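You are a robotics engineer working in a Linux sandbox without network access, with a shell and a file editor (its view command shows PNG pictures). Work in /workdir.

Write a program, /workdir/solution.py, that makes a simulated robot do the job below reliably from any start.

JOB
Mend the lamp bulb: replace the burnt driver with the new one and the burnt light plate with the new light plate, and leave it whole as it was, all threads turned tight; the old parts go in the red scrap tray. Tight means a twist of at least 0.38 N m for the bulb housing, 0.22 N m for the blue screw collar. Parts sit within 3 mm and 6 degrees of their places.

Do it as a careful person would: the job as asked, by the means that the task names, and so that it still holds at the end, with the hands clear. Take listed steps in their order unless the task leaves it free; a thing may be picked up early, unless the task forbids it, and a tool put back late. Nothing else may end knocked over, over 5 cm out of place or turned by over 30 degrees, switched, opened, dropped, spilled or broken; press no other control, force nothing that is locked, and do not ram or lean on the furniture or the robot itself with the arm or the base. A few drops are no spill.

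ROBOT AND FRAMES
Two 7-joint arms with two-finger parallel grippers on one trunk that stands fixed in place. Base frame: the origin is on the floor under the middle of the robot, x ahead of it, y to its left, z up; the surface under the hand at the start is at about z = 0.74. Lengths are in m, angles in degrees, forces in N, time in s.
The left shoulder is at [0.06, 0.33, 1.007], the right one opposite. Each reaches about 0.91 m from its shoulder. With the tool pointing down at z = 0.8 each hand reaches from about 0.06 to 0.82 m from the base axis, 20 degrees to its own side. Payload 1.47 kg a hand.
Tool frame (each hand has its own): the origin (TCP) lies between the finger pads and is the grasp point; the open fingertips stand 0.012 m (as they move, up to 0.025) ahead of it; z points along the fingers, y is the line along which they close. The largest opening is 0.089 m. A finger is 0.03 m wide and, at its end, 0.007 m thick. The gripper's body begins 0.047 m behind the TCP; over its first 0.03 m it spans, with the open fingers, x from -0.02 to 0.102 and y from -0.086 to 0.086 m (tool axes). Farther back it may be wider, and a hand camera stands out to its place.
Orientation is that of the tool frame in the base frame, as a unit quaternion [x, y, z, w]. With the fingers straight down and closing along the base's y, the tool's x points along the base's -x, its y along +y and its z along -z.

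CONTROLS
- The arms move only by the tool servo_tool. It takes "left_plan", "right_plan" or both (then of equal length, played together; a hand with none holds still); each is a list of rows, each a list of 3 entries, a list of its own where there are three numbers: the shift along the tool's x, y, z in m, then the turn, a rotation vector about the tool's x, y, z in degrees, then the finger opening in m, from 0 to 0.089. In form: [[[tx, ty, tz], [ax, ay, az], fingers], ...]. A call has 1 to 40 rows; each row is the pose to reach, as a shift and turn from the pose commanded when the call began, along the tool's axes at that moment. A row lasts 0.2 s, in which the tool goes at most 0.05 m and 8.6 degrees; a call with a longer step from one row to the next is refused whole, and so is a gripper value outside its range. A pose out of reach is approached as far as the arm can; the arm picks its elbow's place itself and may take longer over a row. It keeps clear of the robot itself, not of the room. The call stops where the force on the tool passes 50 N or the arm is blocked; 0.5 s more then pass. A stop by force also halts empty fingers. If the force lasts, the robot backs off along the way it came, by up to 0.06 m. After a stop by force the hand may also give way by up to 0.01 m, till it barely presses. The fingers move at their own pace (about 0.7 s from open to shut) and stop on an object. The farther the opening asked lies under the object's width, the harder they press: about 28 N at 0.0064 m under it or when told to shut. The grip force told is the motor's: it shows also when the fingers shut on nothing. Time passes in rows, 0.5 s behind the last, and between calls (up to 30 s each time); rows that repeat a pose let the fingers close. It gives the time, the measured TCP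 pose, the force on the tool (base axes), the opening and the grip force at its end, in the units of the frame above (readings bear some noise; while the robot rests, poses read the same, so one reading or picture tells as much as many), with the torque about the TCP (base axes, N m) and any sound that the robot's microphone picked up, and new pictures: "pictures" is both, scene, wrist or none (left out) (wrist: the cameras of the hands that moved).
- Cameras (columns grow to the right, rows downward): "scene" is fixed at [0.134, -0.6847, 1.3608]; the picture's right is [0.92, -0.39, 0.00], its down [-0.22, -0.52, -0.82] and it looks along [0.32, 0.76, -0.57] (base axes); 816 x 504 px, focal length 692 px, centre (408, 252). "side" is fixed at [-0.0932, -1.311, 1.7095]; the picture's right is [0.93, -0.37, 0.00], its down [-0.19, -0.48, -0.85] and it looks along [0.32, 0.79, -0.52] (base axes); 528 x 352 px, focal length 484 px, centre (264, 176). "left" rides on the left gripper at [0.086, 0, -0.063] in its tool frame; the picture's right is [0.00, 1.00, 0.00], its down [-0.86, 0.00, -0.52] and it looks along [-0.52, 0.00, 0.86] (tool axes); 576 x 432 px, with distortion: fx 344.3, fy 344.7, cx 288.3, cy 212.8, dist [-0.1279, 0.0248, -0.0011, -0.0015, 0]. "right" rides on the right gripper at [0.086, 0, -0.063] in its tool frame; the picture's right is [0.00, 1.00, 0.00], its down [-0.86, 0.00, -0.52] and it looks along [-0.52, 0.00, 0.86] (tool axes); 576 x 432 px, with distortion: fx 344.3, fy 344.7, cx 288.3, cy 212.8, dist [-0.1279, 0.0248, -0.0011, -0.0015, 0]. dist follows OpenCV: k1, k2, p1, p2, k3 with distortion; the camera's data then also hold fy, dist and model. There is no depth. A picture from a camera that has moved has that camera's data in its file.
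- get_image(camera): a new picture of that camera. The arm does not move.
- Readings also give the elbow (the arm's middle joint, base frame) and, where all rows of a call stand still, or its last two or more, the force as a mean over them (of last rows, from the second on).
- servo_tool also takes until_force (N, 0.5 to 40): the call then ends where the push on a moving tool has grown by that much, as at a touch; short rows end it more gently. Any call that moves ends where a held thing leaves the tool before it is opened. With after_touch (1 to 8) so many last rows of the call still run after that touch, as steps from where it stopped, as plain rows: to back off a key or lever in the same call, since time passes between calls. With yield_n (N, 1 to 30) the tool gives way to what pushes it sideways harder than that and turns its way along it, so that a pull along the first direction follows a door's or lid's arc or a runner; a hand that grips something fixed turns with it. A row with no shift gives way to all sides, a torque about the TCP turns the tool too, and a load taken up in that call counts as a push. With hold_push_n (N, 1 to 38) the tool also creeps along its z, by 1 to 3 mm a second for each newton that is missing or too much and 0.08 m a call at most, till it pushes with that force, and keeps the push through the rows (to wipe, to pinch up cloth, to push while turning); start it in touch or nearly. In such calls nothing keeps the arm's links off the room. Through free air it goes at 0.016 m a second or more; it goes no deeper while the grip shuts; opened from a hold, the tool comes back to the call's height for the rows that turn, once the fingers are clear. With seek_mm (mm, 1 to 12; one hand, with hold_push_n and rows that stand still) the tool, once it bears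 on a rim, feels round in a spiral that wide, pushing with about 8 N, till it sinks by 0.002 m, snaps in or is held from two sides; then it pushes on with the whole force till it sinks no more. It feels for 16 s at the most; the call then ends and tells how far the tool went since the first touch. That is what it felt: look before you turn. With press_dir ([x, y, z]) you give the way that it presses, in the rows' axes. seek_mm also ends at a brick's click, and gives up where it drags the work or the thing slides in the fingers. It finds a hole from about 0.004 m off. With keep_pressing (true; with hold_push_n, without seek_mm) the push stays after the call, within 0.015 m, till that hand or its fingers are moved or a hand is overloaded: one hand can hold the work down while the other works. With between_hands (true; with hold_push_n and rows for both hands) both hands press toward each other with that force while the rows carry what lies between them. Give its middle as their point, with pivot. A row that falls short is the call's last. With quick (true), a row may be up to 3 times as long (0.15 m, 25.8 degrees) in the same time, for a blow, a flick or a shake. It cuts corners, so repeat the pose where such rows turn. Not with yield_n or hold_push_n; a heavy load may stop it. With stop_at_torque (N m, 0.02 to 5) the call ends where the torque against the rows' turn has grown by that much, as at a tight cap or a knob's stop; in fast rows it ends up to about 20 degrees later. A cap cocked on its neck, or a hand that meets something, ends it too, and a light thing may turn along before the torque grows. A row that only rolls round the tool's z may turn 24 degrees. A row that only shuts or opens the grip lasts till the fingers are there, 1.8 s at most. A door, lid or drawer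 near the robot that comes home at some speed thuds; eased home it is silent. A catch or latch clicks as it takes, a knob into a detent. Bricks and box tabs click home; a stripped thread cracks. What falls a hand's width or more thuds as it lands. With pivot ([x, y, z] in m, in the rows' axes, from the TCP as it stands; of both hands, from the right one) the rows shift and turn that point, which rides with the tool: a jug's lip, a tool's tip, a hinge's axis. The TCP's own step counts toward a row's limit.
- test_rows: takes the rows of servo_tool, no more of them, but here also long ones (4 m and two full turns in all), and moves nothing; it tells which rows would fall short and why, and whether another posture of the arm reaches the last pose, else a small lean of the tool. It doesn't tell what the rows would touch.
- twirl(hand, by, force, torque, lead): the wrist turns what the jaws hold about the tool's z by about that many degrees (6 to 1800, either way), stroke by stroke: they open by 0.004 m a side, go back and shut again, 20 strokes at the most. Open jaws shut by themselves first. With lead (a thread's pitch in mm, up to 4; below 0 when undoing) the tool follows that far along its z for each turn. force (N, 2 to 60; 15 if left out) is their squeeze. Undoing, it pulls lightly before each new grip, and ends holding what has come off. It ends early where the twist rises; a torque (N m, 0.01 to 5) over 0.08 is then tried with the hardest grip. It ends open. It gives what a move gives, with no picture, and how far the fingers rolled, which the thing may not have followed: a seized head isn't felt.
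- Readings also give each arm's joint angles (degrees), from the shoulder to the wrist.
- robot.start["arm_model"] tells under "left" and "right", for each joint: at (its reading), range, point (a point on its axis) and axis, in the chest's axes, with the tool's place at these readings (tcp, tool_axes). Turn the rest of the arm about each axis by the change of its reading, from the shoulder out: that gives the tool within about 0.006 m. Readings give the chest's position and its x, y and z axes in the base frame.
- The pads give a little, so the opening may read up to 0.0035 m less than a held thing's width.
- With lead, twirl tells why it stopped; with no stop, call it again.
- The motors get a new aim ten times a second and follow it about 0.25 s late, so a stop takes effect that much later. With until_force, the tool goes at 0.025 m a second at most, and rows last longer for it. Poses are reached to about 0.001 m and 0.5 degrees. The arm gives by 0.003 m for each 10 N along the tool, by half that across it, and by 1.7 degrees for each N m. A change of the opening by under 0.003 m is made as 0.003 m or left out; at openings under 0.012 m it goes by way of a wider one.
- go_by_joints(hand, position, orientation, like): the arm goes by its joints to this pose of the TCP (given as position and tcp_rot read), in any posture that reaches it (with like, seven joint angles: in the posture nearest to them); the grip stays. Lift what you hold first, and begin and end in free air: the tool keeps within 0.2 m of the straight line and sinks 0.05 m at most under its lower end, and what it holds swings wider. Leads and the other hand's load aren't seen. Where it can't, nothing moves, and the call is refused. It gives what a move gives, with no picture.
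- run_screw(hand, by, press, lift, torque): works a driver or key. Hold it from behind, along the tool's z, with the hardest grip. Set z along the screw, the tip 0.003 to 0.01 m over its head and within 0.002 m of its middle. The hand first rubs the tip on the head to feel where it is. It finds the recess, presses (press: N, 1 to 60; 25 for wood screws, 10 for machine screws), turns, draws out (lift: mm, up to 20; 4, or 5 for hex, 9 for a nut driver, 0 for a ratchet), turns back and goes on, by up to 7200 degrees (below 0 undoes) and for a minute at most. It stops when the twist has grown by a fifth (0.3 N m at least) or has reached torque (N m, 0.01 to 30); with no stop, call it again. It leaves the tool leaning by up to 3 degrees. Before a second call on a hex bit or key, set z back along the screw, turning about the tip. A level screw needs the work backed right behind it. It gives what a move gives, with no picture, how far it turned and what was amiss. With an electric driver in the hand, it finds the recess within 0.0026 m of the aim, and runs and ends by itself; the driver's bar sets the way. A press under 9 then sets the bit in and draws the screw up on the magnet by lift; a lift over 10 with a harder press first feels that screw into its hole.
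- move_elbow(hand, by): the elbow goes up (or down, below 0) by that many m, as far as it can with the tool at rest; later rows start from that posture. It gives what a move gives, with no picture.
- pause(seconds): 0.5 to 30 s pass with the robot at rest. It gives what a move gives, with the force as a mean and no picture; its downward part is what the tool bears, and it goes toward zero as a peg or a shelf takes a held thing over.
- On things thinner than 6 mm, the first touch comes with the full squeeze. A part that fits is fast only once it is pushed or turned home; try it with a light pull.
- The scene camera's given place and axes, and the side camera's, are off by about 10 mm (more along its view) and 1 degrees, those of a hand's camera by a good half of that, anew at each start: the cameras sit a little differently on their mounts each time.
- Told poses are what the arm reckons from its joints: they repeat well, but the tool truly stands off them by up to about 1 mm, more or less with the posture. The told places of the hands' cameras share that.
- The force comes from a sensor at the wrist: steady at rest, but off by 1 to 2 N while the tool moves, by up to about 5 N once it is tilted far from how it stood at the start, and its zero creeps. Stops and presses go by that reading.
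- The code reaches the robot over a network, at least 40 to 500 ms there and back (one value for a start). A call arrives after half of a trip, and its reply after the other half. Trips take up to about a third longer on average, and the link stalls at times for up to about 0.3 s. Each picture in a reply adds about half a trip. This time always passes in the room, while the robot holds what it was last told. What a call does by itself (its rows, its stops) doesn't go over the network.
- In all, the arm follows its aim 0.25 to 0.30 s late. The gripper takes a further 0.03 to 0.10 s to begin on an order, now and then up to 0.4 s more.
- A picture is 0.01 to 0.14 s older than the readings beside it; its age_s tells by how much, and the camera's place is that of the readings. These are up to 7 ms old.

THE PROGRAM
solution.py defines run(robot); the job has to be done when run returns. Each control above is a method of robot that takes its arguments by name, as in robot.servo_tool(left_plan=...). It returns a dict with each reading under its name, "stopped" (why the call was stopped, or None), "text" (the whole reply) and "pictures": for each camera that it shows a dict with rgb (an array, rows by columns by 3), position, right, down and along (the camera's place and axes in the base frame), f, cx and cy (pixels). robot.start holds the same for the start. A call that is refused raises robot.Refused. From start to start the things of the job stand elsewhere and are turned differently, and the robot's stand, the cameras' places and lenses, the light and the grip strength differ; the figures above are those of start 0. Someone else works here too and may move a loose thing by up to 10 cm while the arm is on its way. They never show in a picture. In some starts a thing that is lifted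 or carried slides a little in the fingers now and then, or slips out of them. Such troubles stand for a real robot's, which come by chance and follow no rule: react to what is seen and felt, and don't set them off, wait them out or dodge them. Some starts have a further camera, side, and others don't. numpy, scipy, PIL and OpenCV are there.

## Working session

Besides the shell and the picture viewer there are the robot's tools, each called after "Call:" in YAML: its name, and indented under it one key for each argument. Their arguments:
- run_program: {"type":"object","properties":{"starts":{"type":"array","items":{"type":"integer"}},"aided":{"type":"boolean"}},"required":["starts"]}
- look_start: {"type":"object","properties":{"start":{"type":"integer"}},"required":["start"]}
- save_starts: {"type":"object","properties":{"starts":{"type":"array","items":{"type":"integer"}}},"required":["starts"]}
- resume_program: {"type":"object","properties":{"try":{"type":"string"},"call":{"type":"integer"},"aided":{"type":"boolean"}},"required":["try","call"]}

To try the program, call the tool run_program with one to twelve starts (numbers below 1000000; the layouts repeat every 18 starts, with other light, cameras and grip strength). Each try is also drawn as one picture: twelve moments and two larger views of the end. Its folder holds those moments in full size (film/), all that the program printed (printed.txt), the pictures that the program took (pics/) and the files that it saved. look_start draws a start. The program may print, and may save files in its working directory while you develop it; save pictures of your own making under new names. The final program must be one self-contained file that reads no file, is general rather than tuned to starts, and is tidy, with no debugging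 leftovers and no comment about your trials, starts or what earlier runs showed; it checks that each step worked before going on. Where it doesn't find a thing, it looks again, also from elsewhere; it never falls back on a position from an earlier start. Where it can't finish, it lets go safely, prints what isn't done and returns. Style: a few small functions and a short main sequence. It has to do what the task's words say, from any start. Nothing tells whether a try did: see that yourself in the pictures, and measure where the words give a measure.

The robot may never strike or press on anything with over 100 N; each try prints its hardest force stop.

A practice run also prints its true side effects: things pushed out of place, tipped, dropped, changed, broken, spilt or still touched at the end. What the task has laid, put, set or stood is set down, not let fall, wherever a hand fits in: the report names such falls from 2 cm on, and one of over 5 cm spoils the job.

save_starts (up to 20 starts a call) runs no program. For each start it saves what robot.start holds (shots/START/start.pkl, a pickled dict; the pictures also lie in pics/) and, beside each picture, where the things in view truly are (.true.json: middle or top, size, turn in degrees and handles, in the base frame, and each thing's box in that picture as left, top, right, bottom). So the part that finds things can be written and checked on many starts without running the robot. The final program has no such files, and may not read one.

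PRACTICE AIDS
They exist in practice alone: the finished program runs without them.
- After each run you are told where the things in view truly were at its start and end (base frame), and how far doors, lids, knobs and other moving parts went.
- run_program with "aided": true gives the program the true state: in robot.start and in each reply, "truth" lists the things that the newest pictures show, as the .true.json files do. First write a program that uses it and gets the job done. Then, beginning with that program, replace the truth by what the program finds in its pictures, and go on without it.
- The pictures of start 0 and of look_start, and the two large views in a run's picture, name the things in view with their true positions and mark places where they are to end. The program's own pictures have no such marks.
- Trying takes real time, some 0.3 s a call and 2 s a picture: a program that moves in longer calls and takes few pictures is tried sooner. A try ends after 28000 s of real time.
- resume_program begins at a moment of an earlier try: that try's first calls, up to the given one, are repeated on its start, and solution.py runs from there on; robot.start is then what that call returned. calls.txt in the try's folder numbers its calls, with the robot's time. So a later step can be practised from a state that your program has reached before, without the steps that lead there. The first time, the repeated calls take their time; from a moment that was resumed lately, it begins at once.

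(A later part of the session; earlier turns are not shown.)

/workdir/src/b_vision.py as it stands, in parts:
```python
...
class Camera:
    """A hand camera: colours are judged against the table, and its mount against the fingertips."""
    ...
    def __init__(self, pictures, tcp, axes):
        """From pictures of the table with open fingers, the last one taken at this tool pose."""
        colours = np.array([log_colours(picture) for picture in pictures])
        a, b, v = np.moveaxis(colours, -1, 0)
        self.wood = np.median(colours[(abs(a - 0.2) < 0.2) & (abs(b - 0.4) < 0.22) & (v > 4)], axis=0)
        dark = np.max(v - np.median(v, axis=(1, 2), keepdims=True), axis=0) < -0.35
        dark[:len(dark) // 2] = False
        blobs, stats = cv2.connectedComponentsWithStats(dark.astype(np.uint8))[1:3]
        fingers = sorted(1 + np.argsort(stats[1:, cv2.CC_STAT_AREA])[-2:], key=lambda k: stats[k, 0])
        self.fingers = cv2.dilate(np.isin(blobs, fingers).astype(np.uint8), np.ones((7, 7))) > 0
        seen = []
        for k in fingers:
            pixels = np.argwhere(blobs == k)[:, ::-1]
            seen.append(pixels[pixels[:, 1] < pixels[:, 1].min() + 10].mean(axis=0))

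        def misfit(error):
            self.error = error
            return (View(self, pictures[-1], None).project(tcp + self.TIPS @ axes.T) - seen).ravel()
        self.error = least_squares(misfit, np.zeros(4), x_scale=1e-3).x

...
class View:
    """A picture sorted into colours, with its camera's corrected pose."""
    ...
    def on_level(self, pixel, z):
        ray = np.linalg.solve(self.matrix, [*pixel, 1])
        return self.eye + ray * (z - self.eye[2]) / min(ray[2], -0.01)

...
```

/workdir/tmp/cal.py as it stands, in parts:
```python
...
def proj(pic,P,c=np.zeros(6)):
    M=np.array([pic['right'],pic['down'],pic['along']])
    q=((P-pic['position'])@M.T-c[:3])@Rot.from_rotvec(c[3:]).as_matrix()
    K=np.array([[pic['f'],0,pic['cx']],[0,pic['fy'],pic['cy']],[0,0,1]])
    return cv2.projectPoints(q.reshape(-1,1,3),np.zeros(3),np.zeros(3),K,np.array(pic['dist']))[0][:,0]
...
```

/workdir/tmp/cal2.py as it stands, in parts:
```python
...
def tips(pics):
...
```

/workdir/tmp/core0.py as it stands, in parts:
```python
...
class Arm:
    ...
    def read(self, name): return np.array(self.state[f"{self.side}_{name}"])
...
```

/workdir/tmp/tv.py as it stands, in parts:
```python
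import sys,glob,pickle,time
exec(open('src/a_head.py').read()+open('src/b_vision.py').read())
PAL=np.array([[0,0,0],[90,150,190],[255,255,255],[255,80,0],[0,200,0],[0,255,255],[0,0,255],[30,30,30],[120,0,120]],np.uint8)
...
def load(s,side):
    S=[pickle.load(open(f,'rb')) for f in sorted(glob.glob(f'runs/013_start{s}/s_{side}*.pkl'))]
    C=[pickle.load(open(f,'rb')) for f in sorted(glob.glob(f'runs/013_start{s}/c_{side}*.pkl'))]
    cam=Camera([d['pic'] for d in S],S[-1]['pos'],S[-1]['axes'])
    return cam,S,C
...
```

View /workdir/tmp/a.png

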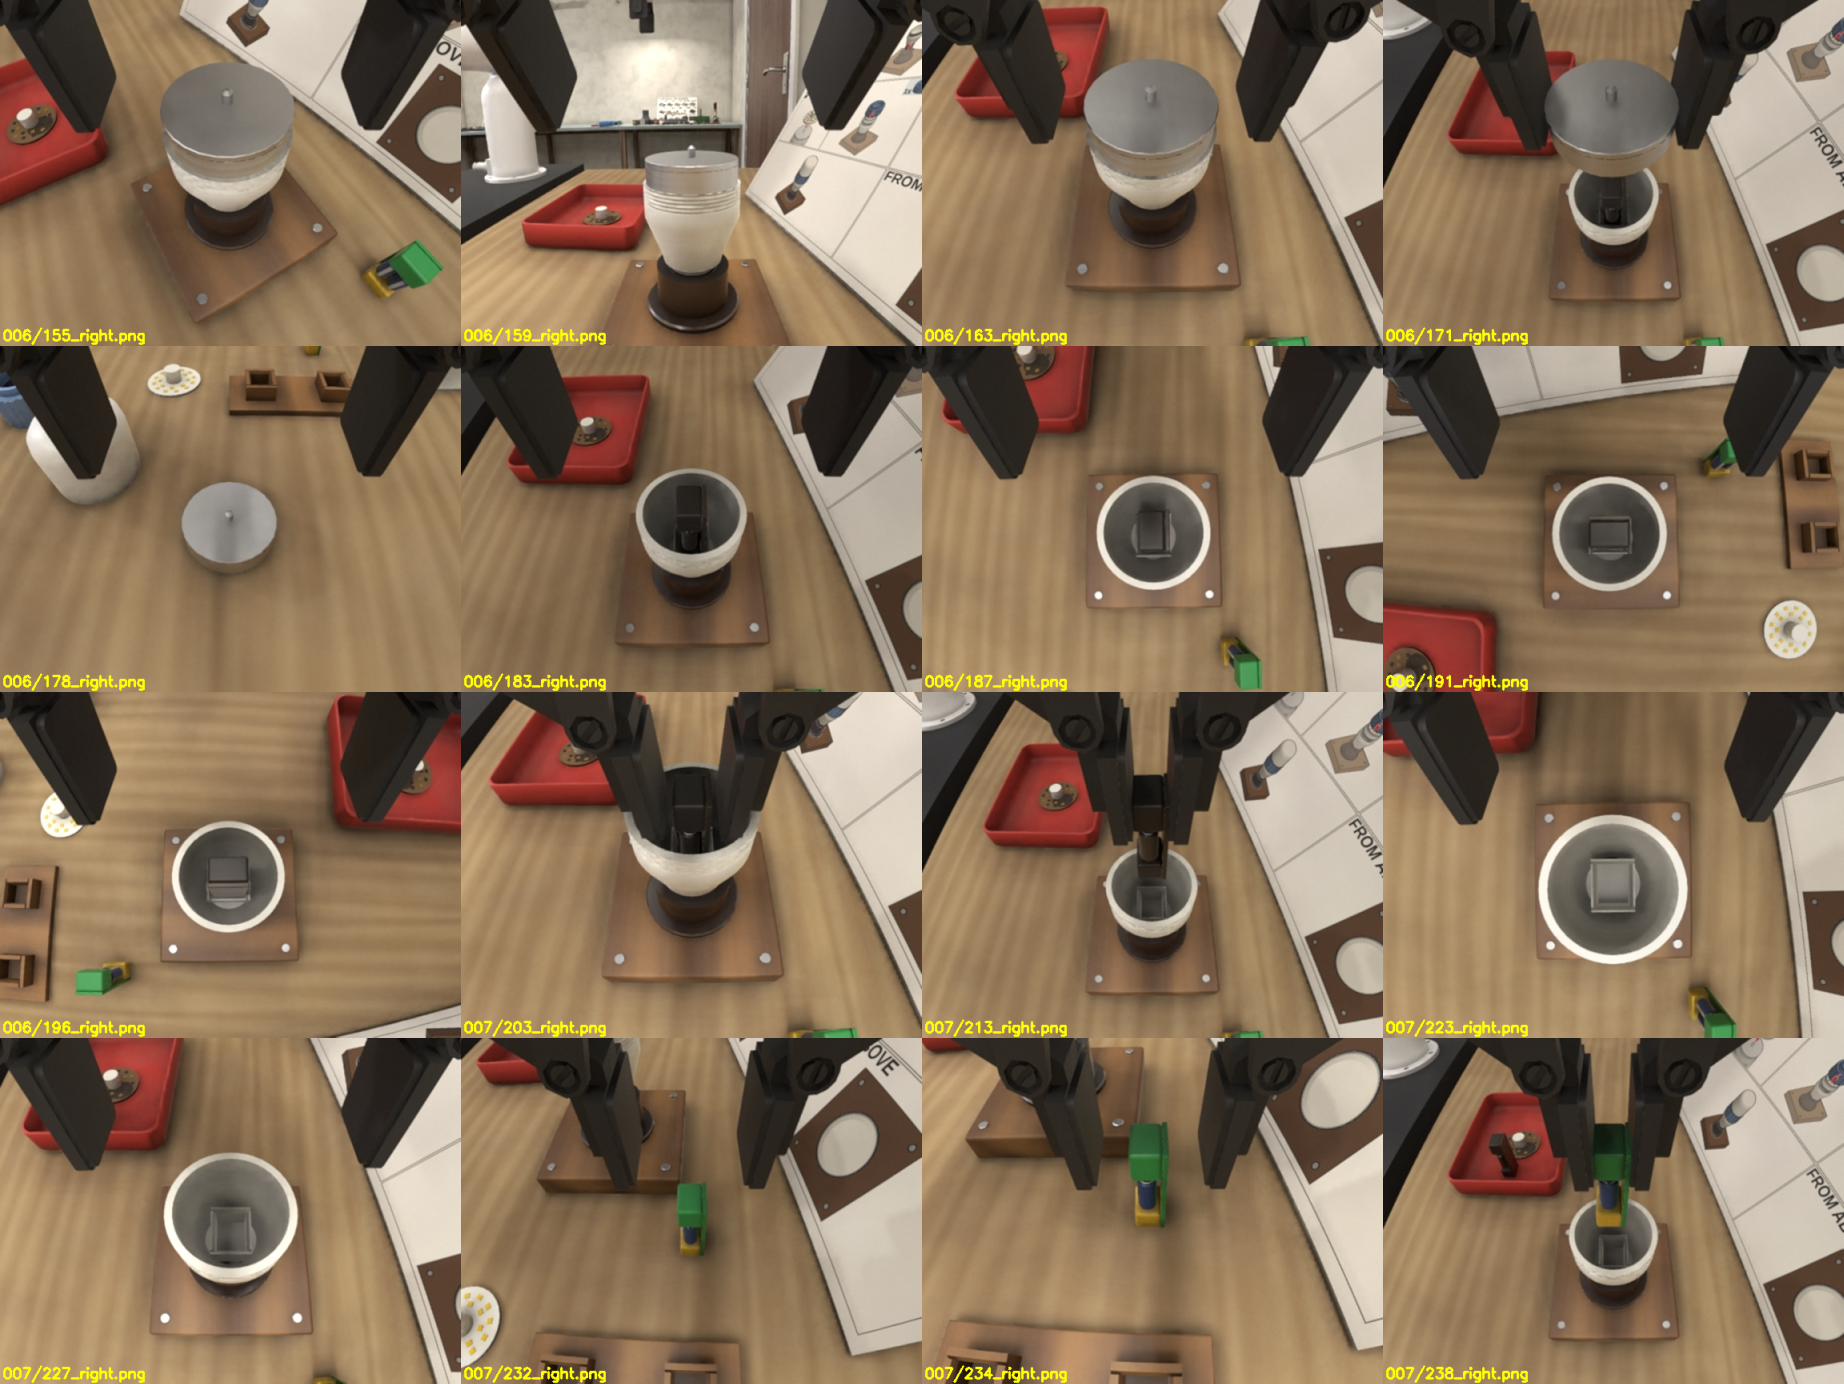

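```bash
cd /workdir; grep -n twirl tmp/*.py; cat tmp/e3.py tmp/e4.py tmp/e7.py tmp/e8.py tmp/e9.py | cut -c1-220; cat runs/011_start0/printed.txt | cut -c1-260 | head -60
```

```text
tmp/e2.py:20:    a.r=robot.twirl(hand='right',by=-90,force=30,lead=-2); brief(a,'twirl'); print(a.r['text'])
def roll(a, deg, dz=0, per=15, **kw):
    n=int(np.ceil(abs(deg)/per))
    return a.servo([[[0,0,dz*k/n],[0,0,deg*k/n],a.grip] for k in list(range(1,n+1))+[n]], **kw)
def run(robot):
    L,a=Arm(robot,'left'),Arm(robot,'right')
    B=np.array([0.445,-0.08,0])
    for i in range(8):
        a.fingers(0.075)
        a.grip=0.075
        roll(a,a.yaw%360-20 ,per=22)
        a.fingers(0.054); brief(a,'grip')
        off=False
        for k in range(4):
            roll(a,-45,dz=-0.00025)
        z=a.p[2]
        a.move(a.p+[0,0,0.012],until_force=5,step=0.003); brief(a,'lift')
        ptruth(a.look()[1],['collar'])
        if a.p[2]>z+0.008: break
        a.move([*a.p[:2],z])
    a.move(a.p+[0,0,0.05]); a.move(R=down(60)); a.look()
    a.move([0.25,-0.25,0.93],down(60))
    a.move([0.25,-0.25,0.775],down(60)); brief(a)
    a.move([0.25,-0.25,0.75],until_force=3,step=0.002); brief(a)
    a.fingers(0.089); a.move(a.p+[0,0,0.2]); 
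    a.move(B+[0,0,0.90],down(60)); ptruth(a.look()[1],['burnt','sink','heat','collar'])
    a.move(B+[0,0,0.878],down(60),grip=0.04); a.look()
    a.move(B+[0,0,0.86],until_force=2,step=0.002); brief(a,'touch'); a.look()
    a.move(a.p+[0,0,0.004]); a.fingers(0.008); brief(a,'grip'); a.look()
    a.move(a.p+[0,0,0.03],step=0.005); brief(a,'lift'); ptruth(a.look()[1],['burnt','sink','heat','collar'])
    a.move([0.334,0.086,0.9],down(60)); a.move([0.334,0.086,0.79]); a.move([0.334,0.086,0.75],until_force=2,step=0.003); brief(a)
    a.fingers(0.04); a.move(a.p+[0,0,0.15],grip=0.089); 
    a.move(B+[0,0,0.90],down(60)); ptruth(a.look()[1],['burnt','sink','heat','collar'])
    a.move(B+[0,0,0.86],down(60)); a.look()
def run(robot):
    L,a=Arm(robot,'left'),Arm(robot,'right')
    B=np.array([0.445,-0.08,0])
    a.move(B+[0,-0.05,0.93],down(90))
    p,R=a.cam_at([0.445,-0.08,0.83],0.16,90,45)
    a.move(p,R); ptruth(a.look()[1],['cup'])
    a.move(B+[0,-0.05,0.93],down(90))
    a.move(B+[0,0,0.9],down(90)); a.move(B+[0,0,0.859],down(90),grip=0.07); a.look()
    a.fingers(0.044); brief(a,'grip')
    for k in range(4):
        a.servo([[[0,0,-0.002],[0,0,0],a.grip]]*2); brief(a,'pull')
    a.move(a.p+[0,0,0.05]); ptruth(a.look()[1],['cup','burnt'])
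    a.move([0.42,-0.38,0.9]); a.move([0.42,-0.38,0.785]); a.move([0.42,-0.38,0.75],until_force=3,step=0.002); brief(a)
    a.fingers(0.089); a.move(a.p+[0,0,0.05]); ptruth(a.look()[1],['cup']); a.move(a.p+[0,0,0.12]); 
    for yaw,tilt,d in [(90,0,0.16),(90,-25,0.16),(0,-25,0.16),(180,-20,0.16)]:
        p,R=a.cam_at([0.445,-0.08,0.81],d,yaw,tilt)
        a.move([*p[:2],0.95],R); a.move(p,R); brief(a); ptruth(a.look()[1],['burnt d']); a.move(a.p+[0,0,0.04])
    a.move(B+[0,0,0.9],down(90))
def run(robot):
    L,a=Arm(robot,'left'),Arm(robot,'right')
    B=np.array([0.445,-0.08,0])
    a.fingers(0.06); a.move(B+[0,0,0.9]); a.fingers(0.04)
    C=np.array([0.371,-0.225,0])
    a.move(C+[0,0,0.9]); a.move(C+[0,0,0.769],step=0.02); a.fingers(0.008); a.move(C+[0,0,0.9]); a.move(B+[0,0,0.9]);
    a.move(B+[0,0,0.89]); a.move(B+[0,0,0.87],until_force=3,step=0.002); brief(a,'plate'); ptruth(a.look()[1],['new l'])
    a.fingers(0.03); a.look(); a.move(B+[0,0,0.92]); a.fingers(0.08)
    C=np.array([0.251,-0.25,0])
    a.move(C+[0,0,0.92],down(200),ang=8); a.move(C+[0,0,0.765],step=0.02); a.fingers(0.052); a.move(C+[0,0,0.92]); a.move(B+[0,0,0.92]);
    a.move(B+[0,0,0.89]); a.move(B+[0,0,0.85],until_force=3,step=0.002); brief(a,'collar'); ptruth(a.look()[1],['collar'])
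    for i in range(9):
        roll(a,180,dz=0.001,per=10,stop_at_torque=0.1); brief(a,'turn')
        if a.r['stopped']: break
        a.fingers(0.07); roll(a,-180,per=22); a.fingers(0.052)
    ptruth(a.look()[1],['collar'])

    for k in range(14):
        roll(a,2,hold=2); brief(a,'tw')
def run(robot):
    L,a=Arm(robot,'left'),Arm(robot,'right')
    a.fingers(0.07); roll(a,-120,per=22); a.fingers(0.05)
    for k in range(22):
        roll(a,4,hold=2); print('%.1f'%a.yaw, a.r['right_wrist_torque'][2], [l for l in a.r['text'].split('\n') if 'heard' in l] or '', end=' | ')
    ptruth(a.look()[1],['collar','hous'])
def run(robot):
    L,a=Arm(robot,'left'),Arm(robot,'right')
    B=np.array([0.445,-0.08,0])
    a.fingers(0.08); a.move(B+[0,0,0.95])
    C=np.array([0.331,-0.33,0])
    a.move(C+[0,0,0.95],down(60)); a.move(C+[0,0,0.772],step=0.02); a.fingers(0.05); brief(a); a.move(C+[0,0,0.95]); a.move(B+[0,0,0.95]);
    a.move(B+[0,0,0.90]); a.move(B+[0,0,0.88],until_force=3,step=0.002); brief(a,'diff'); ptruth(a.look()[1],['diff'])
    for k in range(9):
        a.servo([[[0,0,0.002],[0,0,0],a.grip]]*2); brief(a,'push')
    ptruth(a.look()[1],['diff'])
    a.fingers(0.08); a.move(B+[0,0,0.95]); ptruth(a.look()[1],['diff'])
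 t=507.2 [0.3315, -0.3296, 0.7724] y59.9 F [0.1, 0.1, -0.2] T [-0.01, 0.01, 0.0] o 0.0571 ff 27.4 
diff t=516.5 [0.4457, -0.08, 0.8866] y59.9 F [-0.3, 0.4, 0.2] T [-0.06, -0.02, -0.02] o 0.0571 ff 26.7 ['stopped in row 9 (right hand): the force on the tool changed by as much as was asked; the commanded pose now l']
    {'name': 'white diffuser', 'centre': [0.445, -0.08, 0.878], 'size': [0.058, 0.057, 0.048], 'yaw': -91.0, 'tilt': 0, 'foot_top_z': [0.854, 0.902]}
push t=518.2 [0.4459, -0.0798, 0.8865] y59.9 F [-1.0, 0.4, 3.6] T [-0.06, 0.02, -0.01] o 0.0571 ff 27.5 
push t=519.5 [0.446, -0.0797, 0.8864] y60.0 F [-2.5, 0.0, 7.4] T [-0.09, 0.08, 0.0] o 0.0571 ff 27.2 
push t=520.7 [0.4459, -0.0795, 0.8863] y59.9 F [-1.7, -0.7, 10.6] T [-0.1, 0.11, -0.01] o 0.0571 ff 28.0 
push t=521.9 [0.446, -0.0796, 0.8863] y60.0 F [-3.9, 0.7, 14.4] T [-0.09, 0.15, -0.02] o 0.0571 ff 27.3 
push t=523.2 [0.446, -0.0796, 0.8862] y60.0 F [-5.3, 0.4, 18.1] T [-0.06, 0.21, -0.01] o 0.0571 ff 27.9 
push t=524.4 [0.4453, -0.0798, 0.8853] y60.0 F [-7.5, -1.9, 20.4] T [-0.06, 0.17, 0.03] o 0.0571 ff 27.1 ['heard: snap']
push t=525.7 [0.4459, -0.0788, 0.8821] y60.3 F [-5.5, -1.0, 18.2] T [-0.01, 0.16, 0.08] o 0.0568 ff 26.9 
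push t=526.9 [0.4459, -0.0788, 0.8821] y60.1 F [-6.9, -0.9, 21.9] T [-0.03, 0.2, 0.04] o 0.0568 ff 26.3 
push t=528.2 [0.4459, -0.0788, 0.8821] y60.1 F [-8.2, -1.2, 25.7] T [-0.04, 0.24, 0.04] o 0.0568 ff 26.4 
    {'name': 'white diffuser', 'centre': [0.445, -0.08, 0.877], 'size': [0.058, 0.057, 0.048], 'yaw': -92.0, 'tilt': 0, 'foot_top_z': [0.853, 0.901]}
    {'name': 'white diffuser', 'centre': [0.445, -0.08, 0.877], 'size': [0.058, 0.057, 0.048], 'yaw': -92.0, 'tilt': 0, 'foot_top_z': [0.853, 0.901]}
```

```bash
cd /workdir; cat runs/004_start0/printed.txt | cut -c1-230 | head -70; cat runs/009_start0/printed.txt | cut -c1-230 | tail -50
```

```text
back t=63.4 [0.4451, -0.0805, 0.8479] y20.0 F [-0.1, -0.1, -0.1] T [-0.01, 0.0, 0.0] o 0.0753 ff 0.0  
grip t=65.1 [0.4449, -0.08, 0.848] y20.1 F [1.5, 2.1, 0.0] T [0.03, 0.02, 0.01] o 0.0585 ff 18.5  
undo t=66.7 [0.445, -0.0801, 0.8482] y64.9 F [0.5, 0.7, 0.3] T [0.0, 0.02, 0.01] o 0.0585 ff 19.1  
undo t=68.3 [0.4452, -0.08, 0.8485] y110.2 F [0.3, 0.3, 0.1] T [0.01, 0.03, 0.01] o 0.0585 ff 18.8  
undo t=70.0 [0.4452, -0.0802, 0.8488] y155.2 F [2.6, 2.4, -1.5] T [-0.24, 0.1, -0.01] o 0.0585 ff 19.1  
undo t=71.7 [0.4451, -0.0801, 0.8491] y-159.9 F [2.6, 2.7, -3.2] T [-0.04, 0.0, -0.02] o 0.0585 ff 18.8  
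lift t=73.0 [0.445, -0.0801, 0.8492] y-160.0 F [0.2, 0.3, -0.1] T [0.0, 0.02, 0.04] o 0.0585 ff 18.5 stopped in row 3 (right hand): the force on the tool changed by as much as was asked; the commanded pose now lies on the row's li
    {'name': 'blue screw collar', 'centre': [0.445, -0.08, 0.844], 'size': [0.059, 0.058, 0.033], 'yaw': 179.0, 'tilt': 0, 'foot_top_z': [0.827, 0.86]}
back t=79.0 [0.4455, -0.0805, 0.8491] y19.6 F [0.0, 0.3, -0.4] T [-0.05, 0.01, -0.01] o 0.0748 ff 0.0  
grip t=81.2 [0.4451, -0.0802, 0.8491] y19.7 F [1.6, 2.5, -0.1] T [0.03, 0.02, -0.02] o 0.0585 ff 16.6  
undo t=82.9 [0.4452, -0.08, 0.8494] y64.7 F [1.5, 3.5, -0.1] T [0.05, 0.03, -0.02] o 0.0585 ff 16.7  
undo t=84.5 [0.4452, -0.0799, 0.8496] y110.1 F [0.4, 1.0, 0.2] T [0.01, 0.03, 0.0] o 0.0585 ff 16.5  
undo t=86.2 [0.4451, -0.08, 0.8499] y154.9 F [1.4, 1.6, -0.1] T [-0.22, 0.1, -0.02] o 0.0585 ff 16.3  
undo t=87.9 [0.4452, -0.08, 0.8501] y-160.0 F [0.9, 0.8, -1.4] T [-0.03, -0.02, 0.03] o 0.0585 ff 17.3  
lift t=89.2 [0.4451, -0.08, 0.8501] y-160.1 F [0.0, 0.1, -0.1] T [-0.06, 0.0, 0.04] o 0.0585 ff 16.1 stopped in row 3 (right hand): the force on the tool changed by as much as was asked; the commanded pose now lies on the row's li
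    {'name': 'blue screw collar', 'centre': [0.445, -0.08, 0.845], 'size': [0.059, 0.058, 0.033], 'yaw': -2.0, 'tilt': 0, 'foot_top_z': [0.828, 0.861]}
back t=95.2 [0.4457, -0.0805, 0.8503] y19.9 F [0.1, 0.2, -0.2] T [-0.04, 0.02, 0.01] o 0.0748 ff 0.0  
grip t=97.2 [0.4455, -0.08, 0.8504] y20.0 F [1.6, 2.7, -0.3] T [-0.08, 0.01, -0.02] o 0.0585 ff 16.3  
undo t=98.8 [0.4451, -0.0799, 0.8506] y65.1 F [1.3, 3.3, -0.3] T [0.01, -0.01, -0.04] o 0.0585 ff 17.0  
undo t=100.5 [0.4449, -0.0799, 0.8509] y110.0 F [1.1, 3.0, -0.2] T [0.07, -0.07, -0.03] o 0.058 ff 17.0  
undo t=102.2 [0.445, -0.0802, 0.8511] y155.0 F [-0.7, 3.2, 0.3] T [0.03, -0.11, -0.04] o 0.058 ff 16.9  
undo t=103.8 [0.4449, -0.0804, 0.8516] y-160.1 F [-0.1, 0.6, -0.1] T [0.02, 0.02, 0.02] o 0.058 ff 16.1  
lift t=105.1 [0.4448, -0.0803, 0.8516] y-160.1 F [0.3, 0.5, -0.7] T [0.02, 0.01, 0.03] o 0.058 ff 16.5 stopped in row 2 (right hand): the force on the tool changed by as much as was asked; the commanded pose now lies on the row's 
    {'name': 'blue screw collar', 'centre': [0.445, -0.08, 0.846], 'size': [0.059, 0.058, 0.033], 'yaw': 177.0, 'tilt': 0, 'foot_top_z': [0.829, 0.862]}
back t=111.1 [0.4456, -0.081, 0.8517] y20.0 F [-0.3, 0.0, -0.2] T [-0.02, -0.04, 0.0] o 0.0745 ff 0.0  
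grip t=113.3 [0.4453, -0.0798, 0.852] y20.3 F [1.5, 2.4, -0.2] T [0.21, -0.06, -0.01] o 0.058 ff 16.7  
undo t=115.0 [0.4452, -0.0797, 0.8522] y65.2 F [1.5, 3.3, -0.2] T [0.0, -0.02, -0.02] o 0.058 ff 16.2  
undo t=116.6 [0.445, -0.0798, 0.8524] y110.4 F [1.9, 3.6, -0.2] T [-0.05, 0.02, -0.03] o 0.058 ff 16.4  
undo t=118.3 [0.445, -0.08, 0.8526] y155.5 F [-1.6, 2.4, 1.1] T [-0.22, 0.05, -0.01] o 0.058 ff 16.4  
undo t=119.9 [0.445, -0.0802, 0.8529] y-159.8 F [-0.2, 1.5, 0.1] T [-0.13, -0.01, 0.01] o 0.058 ff 16.3  
lift t=121.2 [0.445, -0.0801, 0.8529] y-159.9 F [0.2, 0.9, -0.5] T [-0.06, -0.01, 0.02] o 0.058 ff 16.2 stopped in row 2 (right hand): the force on the tool changed by as much as was asked; the commanded pose now lies on the row's
    {'name': 'blue screw collar', 'centre': [0.445, -0.08, 0.847], 'size': [0.059, 0.058, 0.033], 'yaw': -3.0, 'tilt': 0, 'foot_top_z': [0.83, 0.863]}
back t=127.4 [0.4453, -0.0804, 0.8531] y19.7 F [0.1, 0.3, -0.2] T [-0.05, 0.01, 0.0] o 0.0753 ff 0.1  
grip t=129.1 [0.4451, -0.0801, 0.853] y19.9 F [1.5, 2.4, -0.2] T [-0.03, 0.0, -0.02] o 0.058 ff 18.5  
undo t=130.7 [0.4452, -0.0801, 0.8532] y64.8 F [0.2, 1.1, 0.5] T [-0.05, -0.01, 0.04] o 0.058 ff 18.2  
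undo t=132.3 [0.4452, -0.0801, 0.8535] y110.2 F [0.8, 0.8, 0.2] T [-0.01, 0.02, 0.02] o 0.058 ff 18.4  
undo t=134.0 [0.4454, -0.0802, 0.8538] y155.2 F [0.6, 1.3, -0.1] T [-0.1, 0.01, 0.01] o 0.058 ff 18.5  
undo t=135.7 [0.4453, -0.0801, 0.8541] y-159.9 F [1.6, 1.2, -1.6] T [-0.04, 0.0, 0.02] o 0.058 ff 18.7  
lift t=136.9 [0.4454, -0.0801, 0.854] y-160.0 F [0.5, 0.6, -0.1] T [-0.06, 0.03, 0.03] o 0.058 ff 18.2 stopped in row 2 (right hand): the force on the tool changed by as much as was asked; the commanded pose now lies on the row's 
    {'name': 'blue screw collar', 'centre': [0.445, -0.08, 0.848], 'size': [0.059, 0.058, 0.033], 'yaw': 176.0, 'tilt': 0, 'foot_top_z': [0.831, 0.864]}
 t=152.7 [0.25, -0.2511, 0.7752] y60.0 F [0.0, 0.2, -0.2] T [-0.04, -0.01, -0.01] o 0.0753 ff 0.0  
 t=155.9 [0.2504, -0.2497, 0.7573] y60.0 F [0.3, 0.2, 0.8] T [-0.02, 0.0, -0.02] o 0.0753 ff 0.2 stopped in row 12 (right hand): the force on the tool changed by as much as was asked; the commanded pose now lies on the row's line,
    {'name': 'new driver', 'centre': [0.504, -0.166, 0.765], 'size': [0.018, 0.014, 0.05], 'yaw': -88.0, 'tilt': 0, 'foot_top_z': [0.74, 0.79]}
    {'name': 'new light plate', 'centre': [0.371, -0.225, 0.747], 'size': [0.047, 0.045, 0.014], 'yaw': -137.0, 'tilt': 0, 'foot_top_z': [0.74, 0.754]}
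    {'name': 'bulb housing', 'centre': [0.445, -0.08, 0.798], 'size': [0.052, 0.052, 0.072], 'yaw': -90.0, 'tilt': 0, 'foot_top_z': [0.762, 0.834]}
    {'name': 'blue screw collar', 'centre': [0.445, -0.08, 0.848], 'size': [0.059, 0.058, 0.033], 'yaw': 176.0, 'tilt': 0, 'foot_top_z': [0.831, 0.864]}
    {'name': 'white diffuser', 'centre': [0.331, -0.33, 0.764], 'size': [0.058, 0.057, 0.048], 'yaw': -90.0, 'tilt': 0, 'foot_top_z': [0.74, 0.788]}
    {'name': 'burnt light plate', 'centre': [0.445, -0.08, 0.854], 'size': [0.047, 0.045, 0.014], 'yaw': -90.0, 'tilt': 0, 'foot_top_z': [0.847, 0.861]}
touch t=166.2 [0.4454, -0.0797, 0.8821] y60.0 F [-0.1, 0.0, 0.4] T [-0.05, -0.04, 0.0] o 0.0479 ff 27.2 stopped in row 2 (right hand): the force on the tool changed by as much as was asked; the commanded pose now lies on the row's
grip t=169.2 [0.4452, -0.0798, 0.8821] y60.0 F [3.4, 2.4, -8.6] T [-0.01, -0.15, 0.0] o 0.0479 ff 27.5  
lift t=171.3 [0.4457, -0.08, 0.9053] y59.9 F [-0.1, 0.0, -0.5] T [-0.02, -0.01, -0.01] o 0.0168 ff 3.3 stopped in row 5 (right hand): the held thing left the tool; the commanded pose is now the measured one ['stopped in row 5 (rig
    {'name': 'new driver', 'centre': [0.504, -0.166, 0.765], 'size': [0.018, 0.014, 0.05], 'yaw': -88.0, 'tilt': 0, 'foot_top_z': [0.74, 0.79]}
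    {'name': 'new light plate', 'centre': [0.371, -0.225, 0.747], 'size': [0.047, 0.045, 0.014], 'yaw': -137.0, 'tilt': 0, 'foot_top_z': [0.74, 0.754]}
    {'name': 'bulb housing', 'centre': [0.445, -0.08, 0.798], 'size': [0.052, 0.052, 0.072], 'yaw': -90.0, 'tilt': 0, 'foot_top_z': [0.762, 0.834]}
    {'name': 'blue screw collar', 'centre': [0.445, -0.08, 0.848], 'size': [0.059, 0.058, 0.033], 'yaw': 176.0, 'tilt': 0, 'foot_top_z': [0.831, 0.864]}
    {'name': 'white diffuser', 'centre': [0.331, -0.33, 0.764], 'size': [0.058, 0.057, 0.048], 'yaw': -90.0, 'tilt': 0, 'foot_top_z': [0.74, 0.788]}
    {'name': 'burnt light plate', 'centre': [0.445, -0.08, 0.854], 'size': [0.047, 0.045, 0.014], 'yaw': -90.0, 'tilt': 0, 'foot_top_z': [0.847, 0.861]}
 t=178.7 [0.3337, 0.0862, 0.7691] y59.8 F [0.2, 0.5, 0.4] T [-0.05, 0.02, 0.0] o 0.0081 ff 0.1 stopped in row 9 (right hand): the force on the tool changed by as much as was asked; the commanded pose now lies on the row's line, as
    {'name': 'new driver', 'centre': [0.504, -0.166, 0.765], 'size': [0.018, 0.014, 0.05], 'yaw': -88.0, 'tilt': 0, 'foot_top_z': [0.74, 0.79]}
    {'name': 'new light plate', 'centre': [0.371, -0.225, 0.747], 'size': [0.047, 0.045, 0.014], 'yaw': -137.0, 'tilt': 0, 'foot_top_z': [0.74, 0.754]}
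    {'name': 'bulb housing', 'centre': [0.445, -0.08, 0.798], 'size': [0.052, 0.052, 0.072], 'yaw': -90.0, 'tilt': 0, 'foot_top_z': [0.762, 0.834]}
    {'name': 'blue screw collar', 'centre': [0.445, -0.08, 0.848], 'size': [0.059, 0.058, 0.033], 'yaw': 176.0, 'tilt': 0, 'foot_top_z': [0.831, 0.864]}
    {'name': 'white diffuser', 'centre': [0.331, -0.33, 0.764], 'size': [0.058, 0.057, 0.048], 'yaw': -90.0, 'tilt': 0, 'foot_top_z': [0.74, 0.788]}
    {'name': 'burnt light plate', 'centre': [0.445, -0.08, 0.854], 'size': [0.047, 0.045, 0.014], 'yaw': -90.0, 'tilt': 0, 'foot_top_z': [0.847, 0.861]}
plate t=383.4 [0.445, -0.0805, 0.8759] y90.0 F [0.2, 0.0, 0.5] T [-0.02, -0.01, -0.01] o 0.014 ff 23.0 ['stopped in row 10 (right hand): the force on the tool changed by as much as was asked; the commanded pose now ']
    {'name': 'new light plate', 'centre': [0.445, -0.08, 0.854], 'size': [0.047, 0.045, 0.014], 'yaw': -137.0, 'tilt': 0, 'foot_top_z': [0.847, 0.861]}
collar t=409.0 [0.445, -0.0799, 0.857] y-159.8 F [0.0, 0.4, 0.4] T [0.03, 0.05, 0.0] o 0.0588 ff 27.5 ['stopped in row 19 (right hand): the force on the tool changed by as much as was asked; the commanded pose now ']
    {'name': 'blue screw collar', 'centre': [0.445, -0.08, 0.848], 'size': [0.059, 0.058, 0.033], 'yaw': -144.0, 'tilt': 0, 'foot_top_z': [0.832, 0.865]}
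turn t=414.2 [0.4454, -0.0798, 0.856] y20.1 F [0.0, -0.1, -0.2] T [-0.01, -0.01, -0.02] o 0.0588 ff 27.5 
turn t=426.3 [0.4453, -0.0798, 0.8554] y20.0 F [-0.8, 0.1, 0.1] T [-0.04, -0.06, -0.03] o 0.0588 ff 27.2 
turn t=438.8 [0.445, -0.08, 0.8542] y19.9 F [-3.3, 0.4, -0.1] T [-0.03, -0.03, 0.03] o 0.0588 ff 26.9 
turn t=451.3 [0.445, -0.08, 0.8531] y20.0 F [-3.1, 0.4, 0.0] T [-0.05, -0.03, 0.04] o 0.0588 ff 27.3 
turn t=463.1 [0.4448, -0.0799, 0.8522] y20.0 F [-2.9, 0.5, 0.0] T [-0.07, -0.04, 0.02] o 0.0588 ff 28.0 
turn t=475.0 [0.4447, -0.0803, 0.8516] y33.5 F [-0.8, 0.2, 0.2] T [-0.02, -0.02, -0.1] o 0.0588 ff 27.2 ['stopped in row 18 (right hand): the torque grew by the amount asked; the commanded pose is now the measured on']
    {'name': 'blue screw collar', 'centre': [0.445, -0.08, 0.842], 'size': [0.059, 0.058, 0.033], 'yaw': -131.0, 'tilt': 0, 'foot_top_z': [0.826, 0.859]}
tw t=476.9 [0.4446, -0.0803, 0.8516] y32.0 F [-0.2, 0.2, 0.0] T [-0.02, -0.04, 0.07] o 0.0588 ff 27.1 
tw t=478.4 [0.4446, -0.0802, 0.8516] y30.0 F [-0.2, 0.3, -0.2] T [-0.04, -0.02, 0.05] o 0.0588 ff 27.1 
tw t=479.8 [0.4446, -0.0802, 0.8515] y27.8 F [-0.3, -0.1, 0.0] T [-0.03, -0.01, 0.08] o 0.0588 ff 27.6 
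tw t=481.3 [0.4446, -0.0802, 0.8515] y26.0 F [0.0, 0.0, 0.0] T [0.0, 0.0, 0.08] o 0.0588 ff 26.9 
tw t=482.8 [0.4446, -0.0802, 0.8515] y24.0 F [0.0, 0.0, -0.2] T [-0.01, 0.0, 0.08] o 0.0588 ff 27.1 
tw t=484.2 [0.4446, -0.0802, 0.8515] y22.1 F [-0.1, 0.2, -0.1] T [-0.04, -0.01, 0.08] o 0.0588 ff 27.3 
tw t=485.7 [0.4446, -0.0801, 0.8515] y20.2 F [-0.2, 0.2, -0.1] T [-0.04, -0.03, 0.09] o 0.0588 ff 27.3 
tw t=487.1 [0.4446, -0.0801, 0.8515] y18.1 F [0.0, 0.0, -0.2] T [-0.02, 0.01, 0.13] o 0.0588 ff 27.4 
tw t=488.6 [0.4446, -0.0801, 0.8515] y16.1 F [0.0, 0.0, -0.1] T [-0.01, -0.03, 0.12] o 0.0588 ff 26.7 
tw t=490.0 [0.4446, -0.0801, 0.8515] y14.3 F [0.2, 0.2, -0.3] T [-0.06, 0.01, 0.19] o 0.0588 ff 27.0 
tw t=491.4 [0.4446, -0.0801, 0.8515] y12.3 F [0.0, -0.1, -0.2] T [-0.02, -0.02, 0.2] o 0.0588 ff 27.7 
tw t=492.9 [0.4445, -0.08, 0.8515] y10.3 F [0.2, 0.1, -0.2] T [-0.02, 0.02, 0.22] o 0.0588 ff 27.7 
tw t=494.4 [0.4445, -0.08, 0.8514] y8.4 F [0.2, 0.2, -0.2] T [-0.05, 0.02, 0.22] o 0.0588 ff 26.8 
tw t=495.8 [0.4445, -0.08, 0.8514] y6.4 F [-0.1, -0.3, -0.2] T [0.01, -0.03, 0.26] o 0.0588 ff 26.5 
```

```bash
cd /workdir; python3 - <<'E'
import re
s=open('src/b_vision.py').read()
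s=s.replace('''        dark = np.max(v - np.median(v, axis=(1, 2), keepdims=True), axis=0) < -0.35
        dark[:len(dark) // 2] = False
        blobs, stats = cv2.connectedComponentsWithStats(dark.astype(np.uint8))[1:3]
''','''        dark = cv2.morphologyEx((v.max(axis=0) < self.wood[2] - 0.65).astype(np.uint8), cv2.MORPH_OPEN, np.ones((7, 7)))
        dark[:len(dark) // 2] = 0
        blobs, stats = cv2.connectedComponentsWithStats(dark)[1:3]
''')
open('src/b_vision.py','w').write(s)
E
cat > tmp/t1.py <<'E'
import sys; sys.path.insert(0,'tmp')
from tv import *
import cal
out=pickle.load(open('tmp/cal.pkl','rb'))
def errs(tips):
    Camera.TIPS=np.array([[tips[0],-tips[1],0.0125],[tips[0],tips[1],0.0125]]); R=[]
    for (s,side),x in out.items():
        cam,S,C=load(s,side); d=S[0]; v=View(cam,d['pic'],None)
        for X in ([0,0,0.04],[0,0,0.09],[0,0,0.19],[0,0,0.4]):
            P=d['pos']+d['axes']@X
            q=cal.proj(dict(d['pic'],dist=[0]*5),P[None],x[:6])[0]
            R.append(((v.on_level(q,P[2])-P)@d['axes'])[:2]*1e3)
    return np.array(R).reshape(-1,4,2)
e=errs([0.0104,0.0509]); print(e.reshape(-1,8).round(1)); print(e.mean(0).round(2))
r=least_squares(lambda t:errs(t)[:,:2].ravel(),[0.0104,0.0509],x_scale=1e-3,diff_step=1e-2); print(r.x); e=errs(r.x); print(e.reshape(-1,8).round(1))
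E
python3 tmp/t1.py
```

```text
[[-0.1 -0.1  0.2  0.2  0.6  0.7  1.5  1.8]
 [ 1.1 -0.3  1.2 -0.5  1.7 -0.8  3.  -1.5]
 [-0.3 -0.2  0.   0.   0.7  0.4  2.   1.3]
 [-1.  -0.1 -1.  -0.2 -1.2 -0.4 -1.8 -0.7]
 [ 0.6 -0.8  0.9 -1.2  1.7 -2.1  3.9 -3.8]
 [-0.6 -0.4 -0.7 -0.4 -1.  -0.5 -2.1 -0.7]
 [ 0.5 -0.4  0.4 -0.9  0.5 -1.9  0.9 -4.1]]
[[ 0.02 -0.32]
 [ 0.15 -0.43]
 [ 0.44 -0.65]
 [ 1.06 -1.09]]
[0.01035423 0.05080665]
[[-0.2 -0.1  0.1  0.2  0.5  0.7  1.4  1.8]
 [ 1.  -0.3  1.1 -0.5  1.6 -0.8  2.9 -1.5]
 [-0.4 -0.2 -0.1  0.   0.6  0.4  1.9  1.3]
 [-1.1 -0.1 -1.1 -0.2 -1.3 -0.4 -2.  -0.7]
 [ 0.5 -0.8  0.8 -1.2  1.6 -2.1  3.8 -3.8]
 [-0.7 -0.4 -0.8 -0.4 -1.2 -0.5 -2.3 -0.6]
 [ 0.5 -0.4  0.3 -0.9  0.4 -1.9  0.7 -4.1]]
```

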